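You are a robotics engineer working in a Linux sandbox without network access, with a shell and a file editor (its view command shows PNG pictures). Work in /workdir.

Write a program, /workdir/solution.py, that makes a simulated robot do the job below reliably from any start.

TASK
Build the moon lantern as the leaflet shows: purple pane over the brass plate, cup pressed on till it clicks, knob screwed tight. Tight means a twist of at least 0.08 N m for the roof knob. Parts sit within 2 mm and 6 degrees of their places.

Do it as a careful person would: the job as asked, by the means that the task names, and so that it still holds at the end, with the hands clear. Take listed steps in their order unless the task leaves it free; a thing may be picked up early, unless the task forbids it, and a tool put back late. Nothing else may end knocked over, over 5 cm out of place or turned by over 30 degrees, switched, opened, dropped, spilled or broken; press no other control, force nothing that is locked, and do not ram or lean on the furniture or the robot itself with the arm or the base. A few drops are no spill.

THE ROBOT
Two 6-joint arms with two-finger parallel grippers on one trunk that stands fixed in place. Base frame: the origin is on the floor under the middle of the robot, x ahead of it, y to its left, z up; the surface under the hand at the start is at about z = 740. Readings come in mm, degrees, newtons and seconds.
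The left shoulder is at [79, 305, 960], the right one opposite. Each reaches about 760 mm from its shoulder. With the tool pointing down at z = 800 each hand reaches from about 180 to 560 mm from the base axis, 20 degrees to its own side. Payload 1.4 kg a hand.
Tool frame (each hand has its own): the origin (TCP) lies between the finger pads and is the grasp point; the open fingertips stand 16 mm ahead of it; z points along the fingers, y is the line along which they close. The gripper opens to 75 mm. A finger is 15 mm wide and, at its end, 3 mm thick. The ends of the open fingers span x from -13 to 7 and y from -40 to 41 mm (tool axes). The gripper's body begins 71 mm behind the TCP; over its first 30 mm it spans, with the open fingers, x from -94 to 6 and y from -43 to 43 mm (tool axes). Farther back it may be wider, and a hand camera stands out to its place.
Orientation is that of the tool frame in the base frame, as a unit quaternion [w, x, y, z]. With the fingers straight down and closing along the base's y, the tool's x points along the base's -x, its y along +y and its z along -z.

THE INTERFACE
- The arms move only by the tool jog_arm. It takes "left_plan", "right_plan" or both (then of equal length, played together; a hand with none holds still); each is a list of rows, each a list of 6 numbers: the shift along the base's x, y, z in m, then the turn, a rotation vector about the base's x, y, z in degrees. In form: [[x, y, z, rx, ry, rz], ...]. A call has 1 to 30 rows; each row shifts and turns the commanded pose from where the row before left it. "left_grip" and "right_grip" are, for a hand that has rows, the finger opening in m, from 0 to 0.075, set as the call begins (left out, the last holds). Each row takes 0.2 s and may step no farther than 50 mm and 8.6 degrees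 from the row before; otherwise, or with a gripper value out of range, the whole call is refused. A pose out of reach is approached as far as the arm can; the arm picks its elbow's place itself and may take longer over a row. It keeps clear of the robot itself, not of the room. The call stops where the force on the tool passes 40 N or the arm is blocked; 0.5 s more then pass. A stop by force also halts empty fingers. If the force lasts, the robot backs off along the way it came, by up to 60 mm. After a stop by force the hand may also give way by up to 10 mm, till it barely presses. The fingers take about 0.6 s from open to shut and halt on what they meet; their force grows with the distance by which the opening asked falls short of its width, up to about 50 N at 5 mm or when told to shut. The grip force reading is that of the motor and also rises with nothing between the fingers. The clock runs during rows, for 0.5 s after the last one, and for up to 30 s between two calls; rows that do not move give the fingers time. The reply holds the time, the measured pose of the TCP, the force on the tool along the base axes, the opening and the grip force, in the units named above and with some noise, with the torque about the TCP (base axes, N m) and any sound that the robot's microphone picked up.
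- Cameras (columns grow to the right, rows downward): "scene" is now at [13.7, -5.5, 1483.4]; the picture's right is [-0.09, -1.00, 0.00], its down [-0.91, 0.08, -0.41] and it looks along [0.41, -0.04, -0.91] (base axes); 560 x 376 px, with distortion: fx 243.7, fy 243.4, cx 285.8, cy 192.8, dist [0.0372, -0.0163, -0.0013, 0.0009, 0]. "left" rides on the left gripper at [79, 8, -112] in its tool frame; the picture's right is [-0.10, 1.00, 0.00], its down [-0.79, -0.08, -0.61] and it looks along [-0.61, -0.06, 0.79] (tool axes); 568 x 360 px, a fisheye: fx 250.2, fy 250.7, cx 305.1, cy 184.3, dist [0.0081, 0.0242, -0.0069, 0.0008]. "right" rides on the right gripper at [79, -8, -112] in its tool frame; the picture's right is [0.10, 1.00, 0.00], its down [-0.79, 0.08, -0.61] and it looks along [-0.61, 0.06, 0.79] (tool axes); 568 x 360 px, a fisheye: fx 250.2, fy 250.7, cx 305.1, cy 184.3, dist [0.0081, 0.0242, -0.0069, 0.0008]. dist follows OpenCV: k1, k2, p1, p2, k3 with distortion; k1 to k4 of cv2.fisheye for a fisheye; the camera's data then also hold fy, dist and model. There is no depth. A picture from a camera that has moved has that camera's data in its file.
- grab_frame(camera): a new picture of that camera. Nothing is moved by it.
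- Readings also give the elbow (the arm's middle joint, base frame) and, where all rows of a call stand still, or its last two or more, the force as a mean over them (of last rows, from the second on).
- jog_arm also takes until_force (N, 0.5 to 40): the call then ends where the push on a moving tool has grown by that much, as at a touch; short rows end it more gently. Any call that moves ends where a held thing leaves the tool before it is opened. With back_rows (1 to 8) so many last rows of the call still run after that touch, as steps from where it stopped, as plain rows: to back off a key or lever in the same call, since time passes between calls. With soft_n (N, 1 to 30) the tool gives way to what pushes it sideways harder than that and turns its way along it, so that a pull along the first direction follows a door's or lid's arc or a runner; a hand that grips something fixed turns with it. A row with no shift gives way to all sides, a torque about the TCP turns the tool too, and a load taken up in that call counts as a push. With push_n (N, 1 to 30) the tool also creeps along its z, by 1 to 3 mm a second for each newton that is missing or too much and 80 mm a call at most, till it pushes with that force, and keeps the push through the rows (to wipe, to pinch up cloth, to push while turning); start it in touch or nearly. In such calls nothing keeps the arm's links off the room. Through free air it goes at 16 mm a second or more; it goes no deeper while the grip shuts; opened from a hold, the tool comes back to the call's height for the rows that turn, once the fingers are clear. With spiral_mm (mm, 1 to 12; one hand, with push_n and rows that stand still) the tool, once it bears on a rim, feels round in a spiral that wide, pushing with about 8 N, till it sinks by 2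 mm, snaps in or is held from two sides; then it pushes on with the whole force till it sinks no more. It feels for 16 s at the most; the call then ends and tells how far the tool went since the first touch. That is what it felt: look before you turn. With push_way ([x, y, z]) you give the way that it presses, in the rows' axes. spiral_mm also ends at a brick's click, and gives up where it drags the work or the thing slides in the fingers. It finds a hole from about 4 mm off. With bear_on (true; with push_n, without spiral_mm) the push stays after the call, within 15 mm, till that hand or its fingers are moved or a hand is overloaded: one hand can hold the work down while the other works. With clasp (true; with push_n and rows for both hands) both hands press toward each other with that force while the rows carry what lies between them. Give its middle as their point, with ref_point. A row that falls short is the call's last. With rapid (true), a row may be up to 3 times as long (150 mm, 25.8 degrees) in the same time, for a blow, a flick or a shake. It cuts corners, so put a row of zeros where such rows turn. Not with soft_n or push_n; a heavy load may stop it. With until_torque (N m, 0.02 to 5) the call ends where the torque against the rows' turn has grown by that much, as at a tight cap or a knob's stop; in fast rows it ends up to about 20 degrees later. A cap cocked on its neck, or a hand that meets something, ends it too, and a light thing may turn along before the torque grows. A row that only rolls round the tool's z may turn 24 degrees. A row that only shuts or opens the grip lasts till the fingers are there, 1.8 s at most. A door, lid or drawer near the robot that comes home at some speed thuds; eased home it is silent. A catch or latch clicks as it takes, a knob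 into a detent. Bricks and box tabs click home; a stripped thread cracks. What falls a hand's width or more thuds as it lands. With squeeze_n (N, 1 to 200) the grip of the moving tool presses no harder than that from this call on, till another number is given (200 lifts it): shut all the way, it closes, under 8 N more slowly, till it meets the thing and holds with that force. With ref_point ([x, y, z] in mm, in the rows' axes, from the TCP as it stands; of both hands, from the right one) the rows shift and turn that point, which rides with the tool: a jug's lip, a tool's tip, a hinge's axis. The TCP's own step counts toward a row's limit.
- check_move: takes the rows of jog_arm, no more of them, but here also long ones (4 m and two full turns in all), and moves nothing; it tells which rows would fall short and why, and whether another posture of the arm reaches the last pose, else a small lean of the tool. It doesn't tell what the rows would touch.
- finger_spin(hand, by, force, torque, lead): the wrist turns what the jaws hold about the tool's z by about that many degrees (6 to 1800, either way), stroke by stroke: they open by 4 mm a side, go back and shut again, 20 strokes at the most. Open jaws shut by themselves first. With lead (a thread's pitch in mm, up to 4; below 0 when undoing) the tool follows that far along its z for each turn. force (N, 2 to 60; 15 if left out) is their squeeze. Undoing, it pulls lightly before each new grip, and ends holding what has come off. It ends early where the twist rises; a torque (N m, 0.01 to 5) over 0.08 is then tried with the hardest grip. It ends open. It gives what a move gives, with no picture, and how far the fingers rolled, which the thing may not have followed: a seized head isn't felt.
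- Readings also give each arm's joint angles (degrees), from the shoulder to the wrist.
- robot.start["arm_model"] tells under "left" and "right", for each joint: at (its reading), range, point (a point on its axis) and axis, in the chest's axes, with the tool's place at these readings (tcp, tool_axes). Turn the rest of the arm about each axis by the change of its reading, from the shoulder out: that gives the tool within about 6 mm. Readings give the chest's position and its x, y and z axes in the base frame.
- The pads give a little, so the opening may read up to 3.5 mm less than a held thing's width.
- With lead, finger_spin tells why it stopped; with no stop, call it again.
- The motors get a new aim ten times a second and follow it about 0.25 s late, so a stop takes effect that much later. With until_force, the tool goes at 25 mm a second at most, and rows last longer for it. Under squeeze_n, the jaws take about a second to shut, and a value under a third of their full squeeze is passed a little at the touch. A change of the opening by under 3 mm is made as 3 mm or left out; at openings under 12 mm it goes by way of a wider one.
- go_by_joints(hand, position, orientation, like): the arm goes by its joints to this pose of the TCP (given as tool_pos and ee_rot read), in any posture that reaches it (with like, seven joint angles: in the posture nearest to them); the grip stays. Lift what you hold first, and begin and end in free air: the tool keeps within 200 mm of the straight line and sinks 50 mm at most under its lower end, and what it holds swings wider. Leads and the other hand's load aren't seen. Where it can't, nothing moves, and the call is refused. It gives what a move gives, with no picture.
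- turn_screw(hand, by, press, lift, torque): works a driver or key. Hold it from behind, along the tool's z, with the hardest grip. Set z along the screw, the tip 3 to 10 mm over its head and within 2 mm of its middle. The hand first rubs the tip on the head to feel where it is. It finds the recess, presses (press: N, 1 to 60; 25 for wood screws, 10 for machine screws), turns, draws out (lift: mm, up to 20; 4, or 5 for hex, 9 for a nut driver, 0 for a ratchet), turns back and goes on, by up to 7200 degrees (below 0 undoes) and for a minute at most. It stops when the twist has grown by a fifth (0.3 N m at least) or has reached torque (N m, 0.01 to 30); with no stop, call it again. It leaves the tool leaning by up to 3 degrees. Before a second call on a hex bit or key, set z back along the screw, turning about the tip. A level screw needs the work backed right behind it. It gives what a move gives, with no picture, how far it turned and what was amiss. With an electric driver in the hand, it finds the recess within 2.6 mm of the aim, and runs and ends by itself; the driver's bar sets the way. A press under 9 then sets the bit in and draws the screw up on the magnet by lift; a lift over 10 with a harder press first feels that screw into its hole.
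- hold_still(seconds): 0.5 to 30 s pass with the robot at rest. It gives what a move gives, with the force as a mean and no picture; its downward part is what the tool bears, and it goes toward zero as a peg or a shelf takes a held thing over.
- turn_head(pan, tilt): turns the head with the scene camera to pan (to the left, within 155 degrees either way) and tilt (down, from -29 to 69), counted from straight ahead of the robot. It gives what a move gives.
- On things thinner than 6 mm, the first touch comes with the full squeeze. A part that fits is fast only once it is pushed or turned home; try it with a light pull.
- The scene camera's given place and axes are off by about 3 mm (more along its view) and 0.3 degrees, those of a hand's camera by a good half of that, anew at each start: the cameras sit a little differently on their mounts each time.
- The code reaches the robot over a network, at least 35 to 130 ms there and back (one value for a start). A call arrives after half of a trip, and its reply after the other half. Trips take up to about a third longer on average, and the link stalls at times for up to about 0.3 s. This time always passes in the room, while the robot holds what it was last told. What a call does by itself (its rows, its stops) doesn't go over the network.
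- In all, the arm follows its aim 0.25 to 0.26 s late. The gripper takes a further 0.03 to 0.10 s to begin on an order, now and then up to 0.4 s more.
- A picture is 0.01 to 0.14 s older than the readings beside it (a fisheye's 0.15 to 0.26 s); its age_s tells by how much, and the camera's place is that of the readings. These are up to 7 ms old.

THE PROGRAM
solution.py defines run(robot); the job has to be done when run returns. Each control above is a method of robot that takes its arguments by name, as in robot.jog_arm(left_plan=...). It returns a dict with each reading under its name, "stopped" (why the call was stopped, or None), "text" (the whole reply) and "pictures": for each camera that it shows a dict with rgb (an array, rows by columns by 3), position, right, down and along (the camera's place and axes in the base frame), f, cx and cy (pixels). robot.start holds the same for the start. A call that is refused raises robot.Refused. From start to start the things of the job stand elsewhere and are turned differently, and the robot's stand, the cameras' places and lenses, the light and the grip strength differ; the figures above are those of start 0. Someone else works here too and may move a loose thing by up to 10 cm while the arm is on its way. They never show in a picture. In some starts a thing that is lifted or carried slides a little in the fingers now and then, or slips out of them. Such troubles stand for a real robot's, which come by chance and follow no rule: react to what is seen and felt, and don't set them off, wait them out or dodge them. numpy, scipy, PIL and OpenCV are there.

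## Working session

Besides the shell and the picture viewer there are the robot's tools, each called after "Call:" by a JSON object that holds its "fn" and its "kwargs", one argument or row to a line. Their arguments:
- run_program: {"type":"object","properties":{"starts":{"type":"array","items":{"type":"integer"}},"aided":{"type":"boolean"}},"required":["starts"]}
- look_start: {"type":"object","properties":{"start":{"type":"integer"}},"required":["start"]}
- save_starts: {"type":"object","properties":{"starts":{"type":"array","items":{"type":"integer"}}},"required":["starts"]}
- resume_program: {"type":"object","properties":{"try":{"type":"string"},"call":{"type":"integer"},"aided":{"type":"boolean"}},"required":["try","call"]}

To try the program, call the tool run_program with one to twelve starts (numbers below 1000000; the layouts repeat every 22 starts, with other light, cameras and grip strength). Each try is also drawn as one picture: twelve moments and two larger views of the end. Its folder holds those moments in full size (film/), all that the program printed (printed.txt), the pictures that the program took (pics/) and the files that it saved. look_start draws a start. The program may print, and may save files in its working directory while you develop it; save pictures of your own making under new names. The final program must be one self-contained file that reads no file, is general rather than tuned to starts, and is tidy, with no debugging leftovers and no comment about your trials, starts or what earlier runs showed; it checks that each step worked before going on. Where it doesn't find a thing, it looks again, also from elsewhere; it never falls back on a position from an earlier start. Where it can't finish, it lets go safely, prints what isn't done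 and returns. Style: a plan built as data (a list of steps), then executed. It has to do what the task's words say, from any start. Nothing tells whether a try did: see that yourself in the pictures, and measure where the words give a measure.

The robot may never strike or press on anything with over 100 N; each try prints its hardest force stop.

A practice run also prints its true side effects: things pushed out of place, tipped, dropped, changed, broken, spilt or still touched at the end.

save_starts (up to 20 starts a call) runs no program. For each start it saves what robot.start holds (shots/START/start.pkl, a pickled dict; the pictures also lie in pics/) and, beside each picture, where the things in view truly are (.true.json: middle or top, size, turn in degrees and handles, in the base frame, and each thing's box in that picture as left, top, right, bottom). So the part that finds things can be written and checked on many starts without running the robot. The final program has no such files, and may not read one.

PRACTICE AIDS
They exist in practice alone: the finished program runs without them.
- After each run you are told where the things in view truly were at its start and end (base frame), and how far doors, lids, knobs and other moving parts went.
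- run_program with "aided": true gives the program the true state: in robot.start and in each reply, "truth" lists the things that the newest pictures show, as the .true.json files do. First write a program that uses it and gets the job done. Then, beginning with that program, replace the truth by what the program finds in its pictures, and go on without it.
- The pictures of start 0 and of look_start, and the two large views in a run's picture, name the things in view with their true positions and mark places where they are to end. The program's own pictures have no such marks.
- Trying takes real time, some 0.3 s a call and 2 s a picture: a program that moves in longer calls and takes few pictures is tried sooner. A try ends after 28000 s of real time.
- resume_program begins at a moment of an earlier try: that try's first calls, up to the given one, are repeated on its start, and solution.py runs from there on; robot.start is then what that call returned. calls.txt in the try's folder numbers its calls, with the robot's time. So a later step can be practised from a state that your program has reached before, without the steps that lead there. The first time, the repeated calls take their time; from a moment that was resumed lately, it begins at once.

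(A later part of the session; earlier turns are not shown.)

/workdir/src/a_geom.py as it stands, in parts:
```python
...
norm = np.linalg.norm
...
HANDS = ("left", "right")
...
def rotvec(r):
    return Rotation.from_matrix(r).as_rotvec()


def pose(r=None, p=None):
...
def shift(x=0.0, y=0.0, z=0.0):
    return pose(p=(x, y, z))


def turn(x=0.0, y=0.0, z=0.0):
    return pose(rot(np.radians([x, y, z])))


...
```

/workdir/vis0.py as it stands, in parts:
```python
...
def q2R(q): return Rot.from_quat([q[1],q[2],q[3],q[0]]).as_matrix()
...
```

View /workdir/v/a.png

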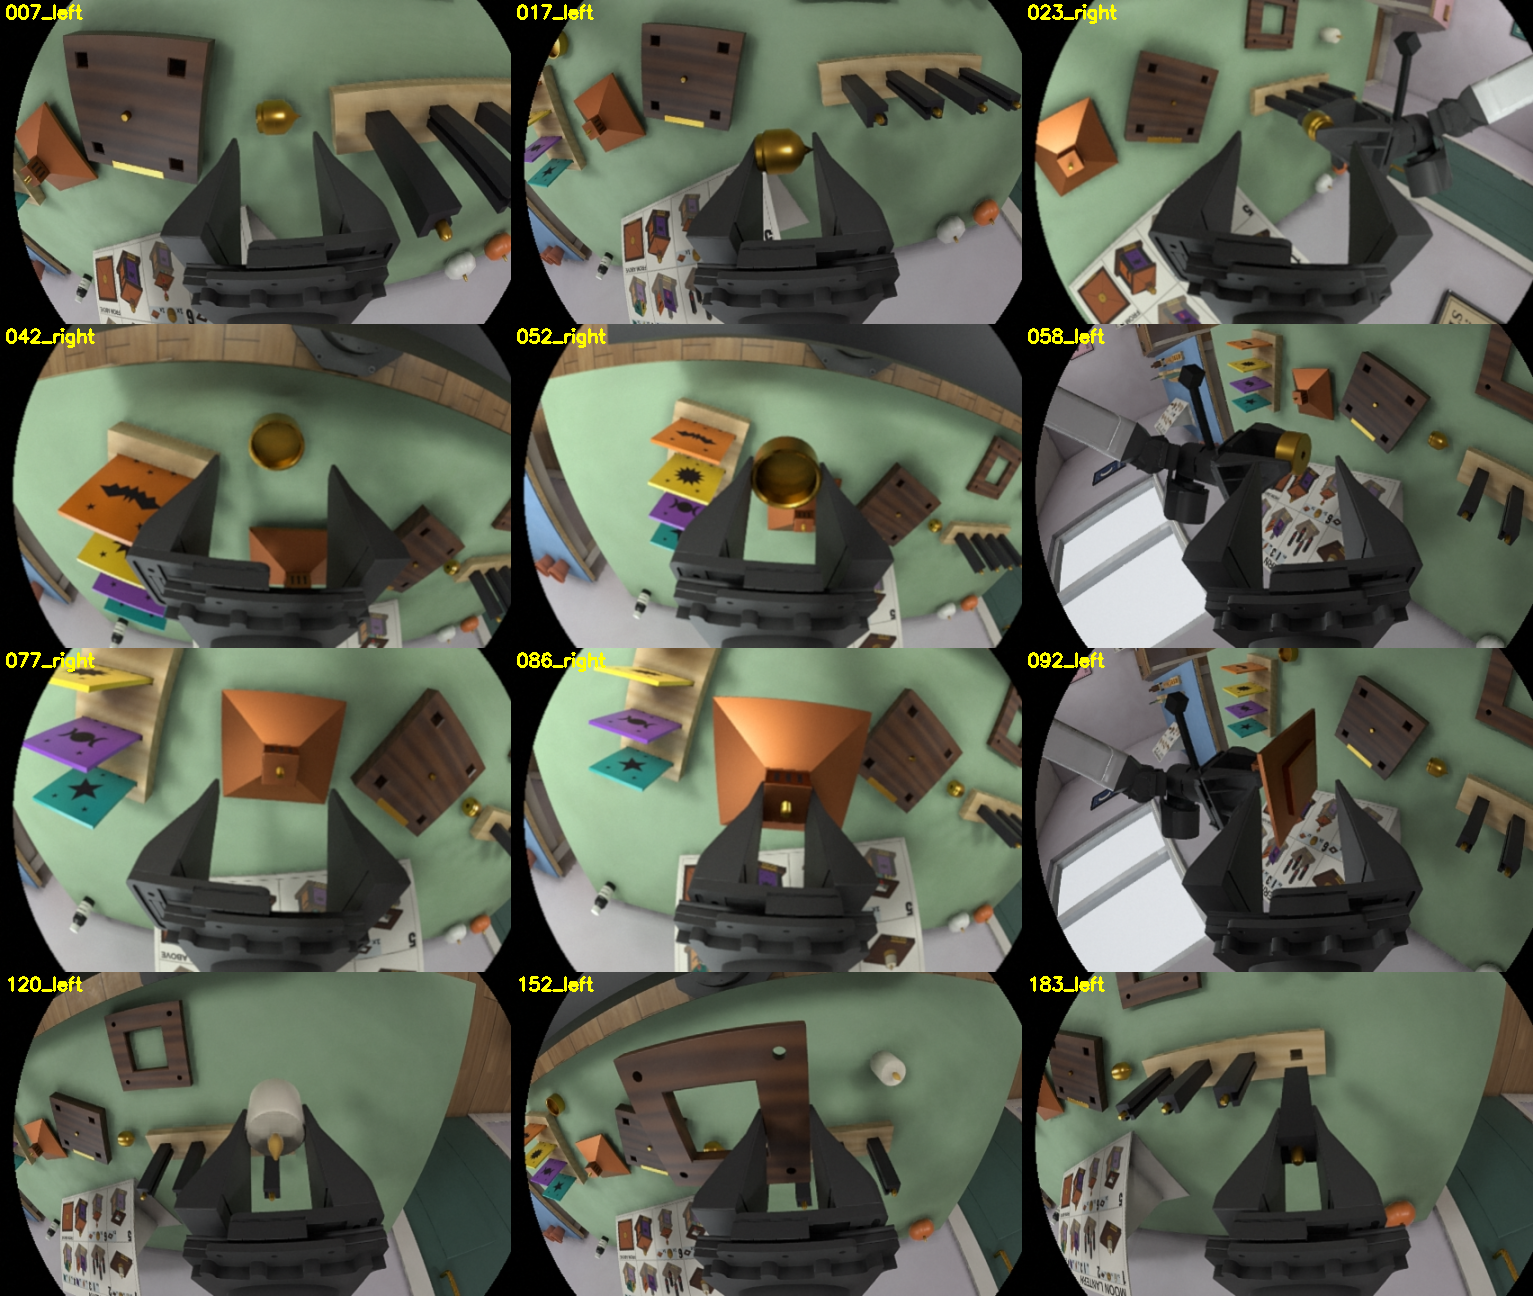

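View /workdir/v/b.png

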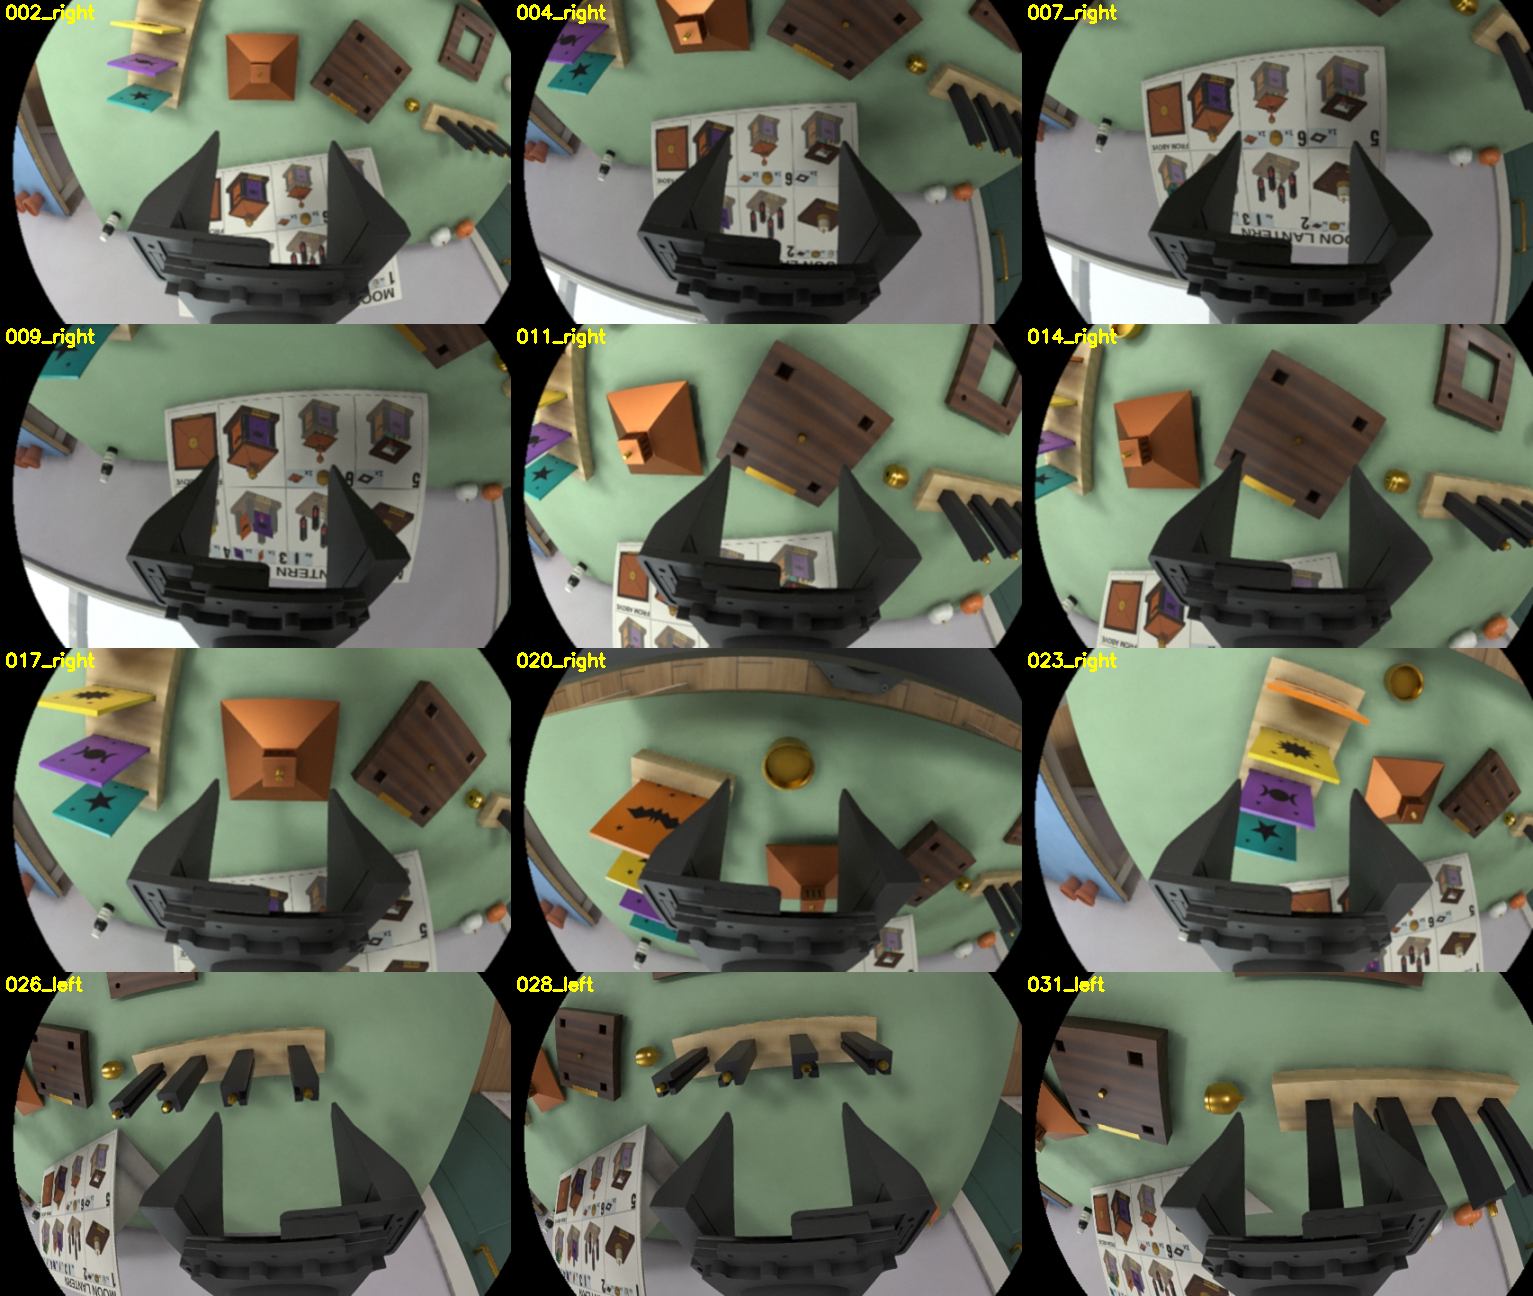

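```bash
cd /workdir; cat > src/b_kin.py <<'EOF'


# ---------------------------------------------------------------- arm kinematics

SHOULDER_OFFSET, UPPER_ARM, FOREARM, WRIST = 20.0, 264.0, np.array([-60.0, 0.0, 245.0]), 74.0
TCP_FROM_WRIST = np.array([44.0, 0.0, 166.3])


def about(axis, angle):
    """Rotations about one base axis, for an array of angles."""
    i, j = (axis + 1) % 3, (axis + 2) % 3
    r = np.zeros(np.shape(angle) + (3, 3))
    r[..., axis, axis] = 1
    r[..., i, i] = r[..., j, j] = np.cos(angle)
    r[..., j, i] = np.sin(angle)
    r[..., i, j] = -r[..., j, i]
    return r


class Chain:
    """One arm. Joints, in radians: azimuth, three pitches, side tilt and roll. Works on arrays of postures."""

    def __init__(self, start, hand):
        model, used = start["arm_model"][hand], [0, 1, 3, 4, 5, 6]
        self.used, self.side = used, 1 if hand == "left" else -1
        self.sign = np.array([-self.side, 1, 1, 1, SIGN5, SIGN6])
        self.zero = np.radians([0, 0, 0, 0, 90, 0])
        self.low, self.high = np.sort([self.joints(column) for column in np.array(model["range"]).T], axis=0)
        self.origin = np.array(start["chest position"]) + [*model["point"][0][:2], model["point"][1][2]]

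    def joints(self, angles):
        return self.sign * (np.radians(np.asarray(angles, float)[self.used]) - self.zero)

    def links(self, q):
        """The joints' points (6), their axes (6) and the tool's pose."""
        q = np.asarray(q)
        swing = about(2, q[..., 0])
        upper, fore, wrist = (swing @ about(1, q[..., 1:k].sum(-1)) for k in (2, 3, 4))
        tilted = wrist @ about(0, q[..., 4])
        points = [self.origin + 0 * swing[..., 0]]
        for step in (SHOULDER_OFFSET * swing[..., 0], UPPER_ARM * upper[..., 2], fore @ FOREARM, WRIST * wrist[..., 2]):
            points.append(points[-1] + step)
        tool = np.zeros(q.shape[:-1] + (4, 4))
        tool[..., :3, :3] = tilted @ about(2, q[..., 5])
        tool[..., :3, 3] = points[-1] + tool[..., :3, :3] @ TCP_FROM_WRIST
        tool[..., 3, 3] = 1
        axes = [swing[..., 2]] + [swing[..., 1]] * 3 + [wrist[..., 0], tilted[..., 2]]
        return np.stack(points + points[-1:], -2), np.stack(axes, -2), tool

    def tool(self, q):
        return self.links(q)[2]

    def jacobian(self, q):
        points, axes, tool = self.links(q)
        return np.vstack([np.cross(axes, tool[:3, 3] - points).T, axes.T])

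    def solve(self, tool):
        """Postures for tool poses, and how many degrees each keeps from the limits (below zero: out of reach)."""
        r = tool[..., :3, :3]
        wrist = tool[..., :3, 3] - r @ TCP_FROM_WRIST - self.origin
        azimuth = np.arctan2(wrist[..., 1], wrist[..., 0])
        r = about(2, -azimuth) @ r
        pitch = np.arctan2(r[..., 0, 2], r[..., 2, 2]) % (2 * np.pi)
        out = np.hypot(wrist[..., 0], wrist[..., 1]) - SHOULDER_OFFSET - WRIST * np.sin(pitch)
        up = wrist[..., 2] - WRIST * np.cos(pitch)
        fore, span = norm(FOREARM), np.hypot(out, up)
        cos = (span ** 2 - UPPER_ARM ** 2 - fore ** 2) / (2 * UPPER_ARM * fore)
        bend = np.arccos(np.clip(cos, -1, 1))
        shoulder = np.arctan2(out, up) - np.arctan2(fore * np.sin(bend), UPPER_ARM + fore * np.cos(bend))
        elbow = bend - np.arctan2(FOREARM[0], FOREARM[2])
        q = np.stack([azimuth, shoulder, elbow, pitch - shoulder - elbow,
                      -np.arcsin(np.clip(r[..., 1, 2], -1, 1)), np.arctan2(r[..., 1, 0], r[..., 1, 1])], -1)
        return q, np.where(cos > 1, -10 - 100 * (cos - 1), self.room(q))

    def room(self, q):
        straight = np.degrees(q[..., 2] + np.arctan2(FOREARM[0], FOREARM[2]))
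        return np.minimum(np.degrees(np.minimum(q - self.low, self.high - q).min(-1)), (straight - 15) / 2)
EOF
cat > t1.py <<'EOF'
import pickle,itertools
from vis0 import q2R
src=open('src/a_geom.py').read()+open('src/b_kin.py').read()
exec(src)
for s5,s6 in itertools.product((1,-1),(1,-1)):
  SIGN5,SIGN6=s5,s6
  L=pickle.load(open('runs/005_start0/log.pkl','rb'))
  for h in HANDS:
    c=Chain(L[0][1],h); E=[]
    for t,r,_ in L:
        q=c.joints(r[h+'_joint angles']); M=c.tool(q); E.append(np.r_[M[:3,3]-r[h+'_tool_pos'],np.degrees(rotvec(M[:3,:3]@q2R(r[h+'_ee_rot']).T)),np.abs(c.solve(M)[0]-q).max()])
    E=np.array(E); print(s5,s6,h,E.mean(0).round(2),E.std(0).round(2))
print(L[0][1]['arm_model']['left']); print(L[5][1]['text'])
EOF
python t1.py
```

```text
1 1 left [ 16.33  51.34   0.09  18.09  -5.14 -14.36   0.  ] [ 29.97 101.07   0.19  44.15  13.12  18.98   0.  ]
1 1 right [ 0.13 -0.    0.1   0.   -0.01  0.03  0.  ] [0.23 0.21 0.2  0.05 0.06 0.06 0.  ]
1 -1 left [14.62 38.25 -4.88 13.57 -3.71  9.23  0.  ] [37.29 92.8  12.33 33.39  9.24 23.82  0.  ]
1 -1 right [  4.89 -12.61  -3.57  -0.23  -6.49  17.4    0.  ] [ 9.06  3.82 10.54  0.64 19.15  6.74  0.  ]
-1 1 left [  8.6   10.93  -4.88   0.27  -9.23 -16.39   0.  ] [11.76 13.47 12.33  0.71 23.81 19.67  0.  ]
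-1 1 right [ 11.2  -28.65  -3.57 -10.04  -3.03  -5.95   0.  ] [31.49 75.55 10.54 26.59  8.44 18.52  0.  ]
-1 -1 left [ 0.08 -0.02  0.09 -0.01  0.01  0.01  0.  ] [0.2  0.22 0.19 0.06 0.07 0.06 0.  ]
-1 -1 right [ 11.59 -42.63   0.1  -13.    -3.97  15.99   0.  ] [27.22 82.21  0.2  35.32 11.28  4.34  0.  ]
{'at': [-14.65, 7.66, 0.0, 101.06, 72.58, 90.13, -13.93], 'range': [[-148.0, 173.0], [-88.0, 118.0], [0.0, 0.0], [2.0, 175.0], [-88.0, 88.0], [2.0, 178.0], [-118.0, 118.0]], 'point': [[60.0, 300.0, -40.9], [79.4, 305.0, 0.0], [79.4, 305.0, 0.0], [113.4, 313.9, 261.6], [356.5, 377.5, 239.8], [393.1, 387.1, 164.9], [354.1, 377.0, 130.6]], 'axis': [[0.0, 0.0, -1.0], [-0.2529, 0.9675, 0.0], [0.0, 0.0, 0.0], [-0.2529, 0.9675, 0.0], [-0.2529, 0.9675, 0.0], [0.9672, 0.2528, -0.0227], [0.0226, 0.0035, 0.9997]], 'slides': [False, False, False, False, False, False, False], 'tcp': [307.2, 375.9, 0.6], 'tool_axes': [[-0.9997, -0.0125, 0.0226], [-0.0126, 0.9999, -0.0033], [-0.0226, -0.0035, -0.9997]]}
time_s: 7.6
left_tool_pos: [428.9, 71.0, 801.6]
left_ee_rot: [0.003, 0.061, 0.998, -0.003]
left_contact_force: [0.6, -1.3, 3.3]
left_ft_torque: [0.02, 0.08, -0.05]
left_width: 50.0
left_gripper_force: 0.0
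left_joint angles: [29.6, 53.4, 0.0, 67.7, 58.5, 89.9, 22.6]
left_elbow: [261.8, 185.9, 1117.1]
right_tool_pos: [337.4, -257.3, 978.1]
right_ee_rot: [0.005, -0.004, 1.0, 0.008]
right_contact_force: [5.5, 1.1, 1.9]
right_ft_torque: [0.1, -0.09, 0.07]
right_width: 75.0
right_gripper_force: 0.0
right_joint angles: [7.2, 10.7, 0.0, 93.1, 75.5, 89.2, 6.7]
right_elbow: [128.9, -291.0, 1218.9]
left joints allow a turn about the tool's z of: [140.0, -90.0]
chest position: [0.1, -0.0, 960.1]
chest axes: [[1.0, 0.0, 0.0], [0.0, 1.0, 0.0], [0.0, 0.0, 1.0]]
head pan, tilt: [-5.3, 65.6]
```

```bash
cd /workdir; sed -i 's/np.array(\[-self.side, 1, 1, 1, SIGN5, SIGN6\])/np.array([-self.side, 1, 1, 1, -self.side, -self.side])/' src/b_kin.py
cat > e6.py <<'EOF'

import pickle,time
def q2R(q): return Rotation.from_quat([q[1],q[2],q[3],q[0]]).as_matrix()
class X:
    def __init__(s,robot):
        s.r=robot; s.last=dict(robot.start); s.log=[('start',dict(robot.start),None)]
        s.c={h:Chain(robot.start,h) for h in HANDS}
        s.cmd={h:s.q(h) for h in HANDS}
    def q(s,h): return s.c[h].joints(s.last[h+'_joint angles'])
    def note(s,tag,r):
        s.last=dict(s.last,**r); s.log.append((tag,dict(r),{h:s.cmd[h].copy() for h in HANDS}))
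    def goq(s,h,q,n=None,rest=0,**kw):
        c=s.c[h]; q0=s.cmd[h]
        if n is None:
            a,b=c.tool(q0),c.tool(q); n=int(max(1,np.ceil(norm(a[:3,3]-b[:3,3])/30),np.ceil(np.degrees(norm(rotvec(b[:3,:3]@a[:3,:3].T)))/6)))
        T=c.tool(np.linspace(q0,q,n+1))
        rows=[[*((b[:3,3]-a[:3,3])/1000),*np.degrees(rotvec(b[:3,:3]@a[:3,:3].T))] for a,b in zip(T,T[1:])]+[[0]*6]*rest
        r=s.r.jog_arm(**{h+'_plan':rows},**kw); s.cmd[h]=np.array(q); s.note('go '+h,r)
        print(len(s.log),h,r['time_s'],'q-qc',np.round(np.degrees(s.q(h)-q),1),r[h+'_tool_pos'],r[h+'_contact_force'],r['stopped'],[l for l in r['text'].split('\n') if not l.startswith(('left','right','chest','head','time'))]); return r
    def go(s,h,M,**kw):
        q,m=s.c[h].solve(M); assert m>0; return s.goq(h,q,**kw)
    def grab(s,c):
        r=s.r.grab_frame(camera=c); s.note('grab '+c,r)
def run(robot):
    x=X(robot)
    try: main(x)
    finally: pickle.dump(x.log,open('log.pkl','wb'))
def main(x):
    D=turn(y=180); h='right'
    x.go('left',shift(130,560,1000)@turn(z=70)@D); x.go(h,shift(130,-560,1000)@turn(z=-70)@D)
    x.grab('scene')
    x.note('head',x.r.turn_head(pan=0,tilt=60)); x.grab('scene'); x.note('head',x.r.turn_head(pan=0,tilt=69)); x.grab('scene')
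    x.go(h,shift(330,-250,960)@D); x.go(h,shift(395,-60,835)@turn(z=20)@D); q0=x.cmd[h].copy()
    for j,d in enumerate((.5,1.4,1.1,1,.8,.9)):
        def to(a,pic=True):
            q=q0.copy(); q[j]+=np.radians(a); x.goq(h,q)
            if pic: x.grab(h)
        to(-d-1,False); to(d+.3,False); to(d+.7); to(0)
        for a in (.7,.5,.3,.1,-.1,-.4,-.7): to(-d+a)
        to(0)
        for a in (.7,.5,.3,.1,-.1,-.4,-.7): to(d-a)
        to(-d*.99,False); to(0,False)
    x.go(h,shift(300,-130,850)@D); x.go(h,shift(300,-130,780)@D,right_grip=0.0,rest=3)
    x.go(h,shift(300,-130,735)@D,n=15,until_force=4)
    for i in range(2): x.goq(h,x.cmd[h],rest=2)
    x.goq(h,x.c[h].solve(shift(0,0,30)@x.c[h].tool(x.cmd[h]))[0],rest=3)
    x.note('push',x.r.jog_arm(right_plan=[[0,0,-.015,0,0,0]])); print(x.last['text'])
    x.note('push',x.r.jog_arm(right_plan=[[0]*6]*8,push_n=5)); print(x.last['text'])
    x.note('push',x.r.jog_arm(right_plan=[[0]*6]*3)); print(x.last['text'])
    x.note('push',x.r.jog_arm(right_plan=[[0,0,.03,0,0,0]]+[[0]*6]*3)); print(x.last['text'])
    print(x.r.check_move(right_plan=[[-.02,0,0,0,0,0]]*12))
EOF
cat src/a_geom.py src/b_kin.py e6.py > solution.py
```

```text
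(no output)
```

Call:
{"fn": "run_program", "kwargs": {
  "starts": [0],
  "aided": true
}}

```text
start 0: the program ran to its end; ended at 141 s after 248 calls; force stops 0; side effects: none; picture: runs/006_start0/film.png
truly, at the start (base frame, mm): lantern base middle [391.0, -50.0, 754.0], turned 65.0 degrees; battery candle middle [309.0, 343.0, 771.0], turned -12.0 degrees; grooved post middle [444.0, 329.0, 809.0], turned -91.0 degrees; grooved post middle [444.0, 269.0, 809.0], turned -1.0 degrees; grooved post middle [443.0, 209.0, 809.0], turned -91.0 degrees; grooved post middle [442.0, 149.0, 809.0], turned -1.0 degrees; lantern pane middle [384.0, -394.0, 797.0], turned -105.0 degrees; lantern pane middle [276.0, -365.0, 797.0], turned -105.0 degrees; lantern pane middle [438.0, -409.0, 797.0], turned -105.0 degrees; lantern pane middle [330.0, -380.0, 797.0], turned -105.0 degrees; lantern crown middle [277.0, 168.0, 746.0], turned -95.0 degrees; lantern roof middle [402.0, -220.0, 773.0], turned -86.0 degrees; candle cup middle [250.0, -261.0, 750.0], turned 2.0 degrees; roof knob middle [428.0, 72.0, 754.0], turned 83.0 degrees; pane holder middle [359.0, -388.0, 752.0], turned -105.0 degrees; post holder middle [443.0, 239.0, 750.0], turned -91.0 degrees
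truly, at the end (base frame, mm): lantern base middle [326.0, -1.0, 754.0], turned 67.0 degrees; battery candle middle [309.0, 343.0, 771.0], turned -12.0 degrees; grooved post middle [444.0, 329.0, 809.0], turned -91.0 degrees; grooved post middle [444.0, 269.0, 809.0], turned -1.0 degrees; grooved post middle [443.0, 209.0, 809.0], turned -91.0 degrees; grooved post middle [442.0, 149.0, 809.0], turned -1.0 degrees; lantern pane middle [384.0, -394.0, 797.0], turned -105.0 degrees; lantern pane middle [276.0, -365.0, 797.0], turned -105.0 degrees; lantern pane middle [438.0, -409.0, 797.0], turned -105.0 degrees; lantern pane middle [330.0, -380.0, 797.0], turned -105.0 degrees; lantern crown middle [277.0, 168.0, 746.0], turned -95.0 degrees; lantern roof middle [402.0, -220.0, 773.0], turned -86.0 degrees; candle cup middle [250.0, -261.0, 750.0], turned 2.0 degrees; roof knob middle [428.0, 72.0, 754.0], turned 83.0 degrees; pane holder middle [359.0, -388.0, 752.0], turned -105.0 degrees; leaflet middle [683.0, -166.0, 873.0], turned -75.0 degrees
e)", 'right hand would fall short': "row 7, 8, 9, 10, 11, 12 (row 7: the arm would meet the robot's body; short by 9.0 mm and 0.0 degrees; no clear posture reaches the last pose from here)", 'truth': [{'name': 'lantern base', 'centre': [326.0, -1.0, 754.0], 'size': [132.0, 132.0, 28.0], 'yaw': 67.0, 'tilt': 0, 'foot_top_z': [740.0, 768.0]}, {'name': 'battery candle', 'centre': [309.0, 343.0, 771.0], 'size': [37.0, 37.0, 62.0], 'yaw': -12.0, 'tilt': 0, 'foot_top_z': [740.0, 802.0]}, {'name': 'grooved post', 'centre': [444.0, 329.0, 809.0], 'size': [20.0, 20.0, 122.0], 'yaw': -91.0, 'tilt': 0, 'foot_top_z': [748.0, 870.0]}, {'name': 'grooved post', 'centre': [444.0, 269.0, 809.0], 'size': [20.0, 20.0, 122.0], 'yaw': -1.0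, 'tilt': 0, 'foot_top_z': [748.0, 870.0]}, {'name': 'grooved post', 'centre': [443.0, 209.0, 809.0], 'size': [20.0, 20.0, 122.0], 'yaw': -91.0, 'tilt': 0, 'foot_top_z': [748.0, 870.0]}, {'name': 'grooved post', 'centre': [442.0, 149.0, 809.0], 'size': [20.0, 20.0, 122.0], 'yaw': -1.0, 'tilt': 0, 'foot_top_z': [748.0, 870.0]}, {'name': 'lantern pane', 'centre': [384.0, -394.0, 797.0], 'size': [79.0, 4.0, 98.0], 'yaw': -105.0, 'tilt': 2, 'foot_top_z': [748.0, 846.0]}, {'name': 'lantern pane', 'centre': [276.0, -365.0, 797.0], 'size': [79.0, 4.0, 98.0], 'yaw': -105.0, 'tilt': 3, 'foot_top_z': [748.0, 846.0]}, {'name': 'lantern pane', 'centre': [438.0, -409.0, 797.0], 'size': [79.0, 4.0, 98.0], 'yaw': -105.0, 'tilt': 2, 'foot_top_z': [748.0, 846.0]}, {'name': 'lantern pane', 'centre': [330.0, -380.0, 797.0], 'size': [79.0, 4.0, 98.0], 'yaw': -105.0, 'tilt': 2, 'foot_top_z': [748.0, 846.0]}, {'name': 'lantern crown', 'centre': [277.0, 168.0, 746.0], 'size': [120.0, 120.0, 12.0], 'yaw': -95.0, 'tilt': 0, 'foot_top_z': [740.0, 752.0]}, {'name': 'lantern roof', 'centre': [402.0, -220.0, 773.0], 'size': [112.0, 112.0, 67.0], 'yaw': -86.0, 'tilt': 0, 'foot_top_z': [740.0, 807.0]}, {'name': 'candle cup', 'centre': [250.0, -261.0, 750.0], 'size': [44.0, 44.0, 20.0], 'yaw': 2.0, 'tilt': 0, 'foot_top_z': [740.0, 760.0]}, {'name': 'roof knob', 'centre': [428.0, 72.0, 754.0], 'size': [28.0, 28.0, 35.0], 'yaw': 83.0, 'tilt': 90, 'foot_top_z': [740.0, 768.0]}, {'name': 'pane holder', 'centre': [359.0, -388.0, 752.0], 'size': [104.0, 216.0, 24.0], 'yaw': -105.0, 'tilt': 0, 'foot_top_z': [740.0, 764.0]}, {'name': 'leaflet', 'centre': [683.0, -166.0, 873.0], 'size': [420.0, 193.0, 265.0], 'yaw': -75.0, 'tilt': 0, 'foot_top_z': [740.0, 1005.0]}], 'pictures': {}}
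```

```bash
cd /workdir; cut -c1-200 runs/006_start0/printed.txt | sed -n '1,26p'; echo ...; cut -c1-250 runs/006_start0/printed.txt | grep -v '^left\|^chest\|^head\|elbow\|allow' | tail -60; ls runs/006_start0/pics | head -12; cat runs/006_start0/pics/010_right.json
```

```text
2 left 3.0 q-qc [-0.5 -1.2  1.2 -1.1 -0.3  0.8] [129.8, 558.8, 999.9] [-2.0, -6.1, -4.2] None []
3 right 6.0 q-qc [ 0.4  0.8 -0.8 -0.9 -0.5 -0.5] [134.6, -566.2, 998.0] [1.3, -7.4, 2.8] None []
9 right 11.8 q-qc [-0.7 -0.9 -0.3  0.5 -0.8 -1.2] [329.3, -251.9, 965.5] [0.4, -0.2, 1.8] None []
10 right 14.0 q-qc [-0.4 -1.1  1.2  0.9 -0.7 -0.9] [389.2, -65.7, 839.0] [-8.4, -5.7, -1.3] None []
11 right 14.8 q-qc [ 0.5 -1.1  0.9  0.6 -0.7 -0.7] [394.1, -67.8, 839.6] [-5.6, -2.7, -0.1] None []
12 right 15.6 q-qc [-0.5 -1.   0.7  0.6 -0.7 -0.4] [389.1, -59.4, 839.8] [-7.3, -5.9, -0.9] None []
13 right 16.3 q-qc [-0.5 -1.   0.7  0.6 -0.7 -0.3] [387.7, -57.1, 840.0] [-6.9, -6.6, 0.1] None []
15 right 17.2 q-qc [ 0.4 -1.   0.7  0.6 -0.7 -0.4] [389.1, -58.9, 840.0] [-7.7, -5.0, 0.4] None []
17 right 18.1 q-qc [ 0.2 -1.   0.6  0.6 -0.7 -0.3] [389.1, -58.5, 839.9] [-8.5, -6.1, 0.5] None []
19 right 19.0 q-qc [ 0.4 -1.   0.6  0.6 -0.7 -0.3] [389.4, -58.6, 840.0] [-10.1, -6.1, 0.2] None []
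21 right 19.9 q-qc [ 0.5 -1.   0.6  0.5 -0.7 -0.3] [390.0, -58.8, 840.0] [-4.6, -3.7, -0.2] None []
23 right 20.8 q-qc [ 0.6 -1.   0.6  0.5 -0.7 -0.3] [390.8, -59.9, 840.0] [-6.9, -2.9, -1.1] None []
25 right 21.7 q-qc [ 0.6 -1.   0.6  0.5 -0.7 -0.3] [391.7, -60.9, 840.0] [-5.6, -3.8, 0.4] None []
27 right 22.5 q-qc [ 0.5 -1.   0.5  0.5 -0.7 -0.3] [393.2, -62.6, 840.0] [-5.5, -3.1, 0.5] None []
29 right 23.4 q-qc [ 0.5 -1.   0.6  0.5 -0.6 -0.3] [394.5, -64.7, 840.1] [-5.7, -3.4, -0.1] None []
31 right 24.3 q-qc [-0.3 -0.9  0.5  0.5 -0.7 -0.3] [393.2, -62.5, 840.1] [-3.1, -3.3, 1.1] None []
33 right 25.2 q-qc [-0.1 -0.9  0.5  0.5 -0.7 -0.3] [393.3, -62.3, 840.0] [-2.6, -2.3, 0.2] None []
35 right 26.1 q-qc [-0.3 -0.9  0.5  0.5 -0.6 -0.3] [393.3, -62.3, 840.0] [-2.0, -2.5, 1.3] None []
37 right 27.0 q-qc [-0.5 -0.9  0.5  0.4 -0.6 -0.3] [393.3, -61.8, 840.1] [-2.0, -3.0, 1.4] None []
39 right 28.2 q-qc [-0.5 -0.9  0.4  0.5 -0.6 -0.3] [392.6, -60.9, 840.0] [-4.0, -3.7, 0.6] None []
41 right 29.1 q-qc [-0.4 -0.9  0.4  0.4 -0.6 -0.3] [391.6, -59.4, 840.1] [-1.5, -2.5, 1.6] None []
43 right 30.0 q-qc [-0.5 -0.9  0.4  0.4 -0.6 -0.2] [390.4, -57.6, 840.0] [-1.2, -2.3, 0.8] None []
45 right 30.9 q-qc [-0.4 -0.9  0.4  0.5 -0.6 -0.3] [389.1, -55.6, 839.9] [-1.9, -1.8, 1.4] None []
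47 right 31.8 q-qc [ 0.7 -0.9  0.5  0.4 -0.6 -0.3] [391.4, -59.4, 839.8] [-4.0, -1.2, 1.1] None []
48 right 32.5 q-qc [ 0.1 -0.9  0.4  0.3 -0.6 -0.3] [392.2, -59.5, 839.8] [-1.8, -1.8, 1.3] None []
49 right 33.3 q-qc [ 0.1  1.4  0.4  0.5 -0.6 -0.3] [392.1, -59.9, 840.9] [-2.4, -1.4, -3.2] None []
...
205 right 109.9 q-qc [-0.   0.2  0.1 -0.1  0.2  0.6] [394.7, -60.7, 833.2] [-1.3, -0.7, -0.9] None []
207 right 110.8 q-qc [-0.   0.2  0.1 -0.1  0.2  0.8] [395.1, -60.7, 833.3] [1.5, 1.8, -0.3] None []
209 right 111.6 q-qc [-0.   0.2  0.1 -0.1  0.2  0.7] [394.7, -61.0, 833.2] [-3.9, -1.9, -0.8] None []
211 right 112.5 q-qc [-0.   0.2  0.1 -0.1  0.2  0.9] [394.8, -61.0, 833.3] [-2.7, -1.1, -1.1] None []
213 right 113.4 q-qc [-0.1  0.2  0.1 -0.1  0.2  0.7] [395.2, -61.5, 833.5] [0.2, 0.8, -0.5] None []
215 right 114.3 q-qc [-0.1  0.2  0.1 -0.1  0.2  0.7] [395.3, -61.6, 833.6] [-1.3, 0.3, -0.9] None []
217 right 115.2 q-qc [-0.   0.2  0.1 -0.1  0.2  0.8] [394.9, -61.5, 833.6] [0.6, -0.2, 0.6] None []
219 right 116.0 q-qc [-0.   0.2  0.1 -0.1  0.2  1. ] [395.0, -61.7, 833.6] [-2.5, -1.4, -0.5] None []
221 right 116.9 q-qc [-0.1  0.2  0.1 -0.1  0.2 -0.5] [395.5, -61.9, 833.6] [-1.6, 0.5, -1.4] None []
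223 right 117.8 q-qc [-0.   0.2  0.1 -0.1  0.2 -0.4] [394.8, -61.3, 833.6] [-2.9, -1.9, -0.7] None []
225 right 118.7 q-qc [-0.   0.2  0.  -0.1  0.2 -0.4] [394.8, -61.1, 833.7] [-3.4, -2.7, -0.8] None []
227 right 119.6 q-qc [-0.   0.2  0.  -0.1  0.2 -0.6] [395.0, -60.7, 833.3] [-1.2, -0.9, -0.9] None []
229 right 120.5 q-qc [-0.1  0.2  0.  -0.2  0.2 -0.6] [395.5, -60.8, 833.4] [2.2, 1.2, 0.8] None []
231 right 121.3 q-qc [-0.1  0.2  0.  -0.2  0.2 -0.8] [395.4, -60.8, 833.4] [2.1, 1.3, -0.4] None []
233 right 122.2 q-qc [-0.   0.2  0.  -0.1  0.2 -0.6] [394.9, -60.3, 833.5] [0.5, 1.1, -1.3] None []
235 right 123.1 q-qc [-0.1  0.2  0.  -0.2  0.2 -0.7] [395.3, -60.4, 833.5] [2.3, 1.3, 0.1] None []
237 right 124.0 q-qc [ 0.1  0.2  0.  -0.1  0.2  1.2] [394.8, -60.4, 833.5] [-1.5, 0.2, -0.5] None []
238 right 124.8 q-qc [-0.1  0.2  0.  -0.2  0.2  0.2] [395.4, -60.8, 833.5] [2.6, 1.3, -0.1] None []
239 right 126.2 q-qc [ 0.6  1.  -0.3  1.9  0.2 -1.5] [291.5, -133.9, 847.7] [3.2, 3.1, -0.3] None []
240 right 128.0 q-qc [ 0.3 -0.9 -0.6  0.9  0.2 -0.4] [302.4, -127.8, 786.3] [1.1, 0.7, 2.4] None []
241 right 131.3 q-qc [ 0.3 -3.3 -1.2  3.7  0.2 -0.4] [304.5, -126.3, 755.7] [-0.7, 0.2, 1.4] stopped in row 14 (right hand): the force on the tool changed by as much as was asked; the commanded pose now lies on the row's line, as far along as the too
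242 right 132.5 q-qc [ 0.4 -3.3 -1.2  3.7  0.2 -0.4] [304.5, -126.3, 755.7] [0.1, 0.6, 1.2] None []
243 right 133.7 q-qc [ 0.4 -3.3 -1.2  3.7  0.2 -0.4] [304.5, -126.3, 755.7] [0.2, 0.0, 1.6] None []
244 right 135.1 q-qc [ 0.3 -1.9 -0.5  2.6  0.2 -0.5] [298.7, -130.6, 777.0] [-0.1, 0.1, -4.0] None []
time_s: 135.9
right_tool_pos: [301.6, -128.4, 775.5]
right_ee_rot: [0.005, -0.006, 1.0, 0.001]
right_contact_force: [-2.6, -2.0, 3.1]
right_ft_torque: [-0.03, 0.09, -0.01]
right_width: 0.0
right_gripper_force: 39.1
right_joint angles: [31.2, 29.1, 0.0, 118.3, 31.9, 90.2, 30.4]
time_s: 138.1
right_tool_pos: [306.5, -125.9, 754.9]
right_ee_rot: [0.011, -0.006, 1.0, 0.004]
right_contact_force: [-0.7, -0.4, 7.0]
right_mean force: [-1.7, -0.82, 3.46]
right_ft_torque: [-0.03, 0.03, -0.05]
right_width: 0.0
right_gripper_force: 38.8
right_joint angles: [31.2, 32.8, 0.0, 118.4, 27.5, 90.2, 30.4]
time_s: 139.2
right_tool_pos: [306.5, -125.9, 754.9]
right_ee_rot: [0.011, -0.006, 1.0, 0.004]
right_contact_force: [-1.2, -0.6, 6.2]
right_mean force: [-1.51, -0.09, 6.92]
right_ft_torque: [-0.08, -0.11, -0.02]
right_width: 0.0
right_gripper_force: 38.6
right_joint angles: [31.2, 32.8, 0.0, 118.4, 27.5, 90.2, 30.4]
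time_s: 140.6
right_tool_pos: [299.9, -129.7, 767.0]
right_ee_rot: [-0.002, -0.006, 1.0, -0.003]
right_contact_force: [0.5, 0.3, -3.4]
right_mean force: [0.68, 1.08, -3.94]
right_ft_torque: [0.05, -0.05, -0.05]
right_width: 0.0
right_gripper_force: 38.5
right_joint angles: [31.1, 30.8, 0.0, 118.3, 31.2, 90.2, 30.4]
{'stopped': None, 'text': "right hand would fall short: row 7, 8, 9, 10, 11, 12 (row 7: the arm would meet the robot's body; short by 9.0 mm and 0.0 degrees; no clear posture reaches the last pose from here)", 'right hand would fall short': "row 7, 8
000_left.json
000_left.png
000_right.json
000_right.png
000_scene.json
000_scene.png
004_scene.json
004_scene.png
006_scene.json
006_scene.png
008_scene.json
008_scene.pngcat: runs/006_start0/pics/010_right.json: No such file or directory
```

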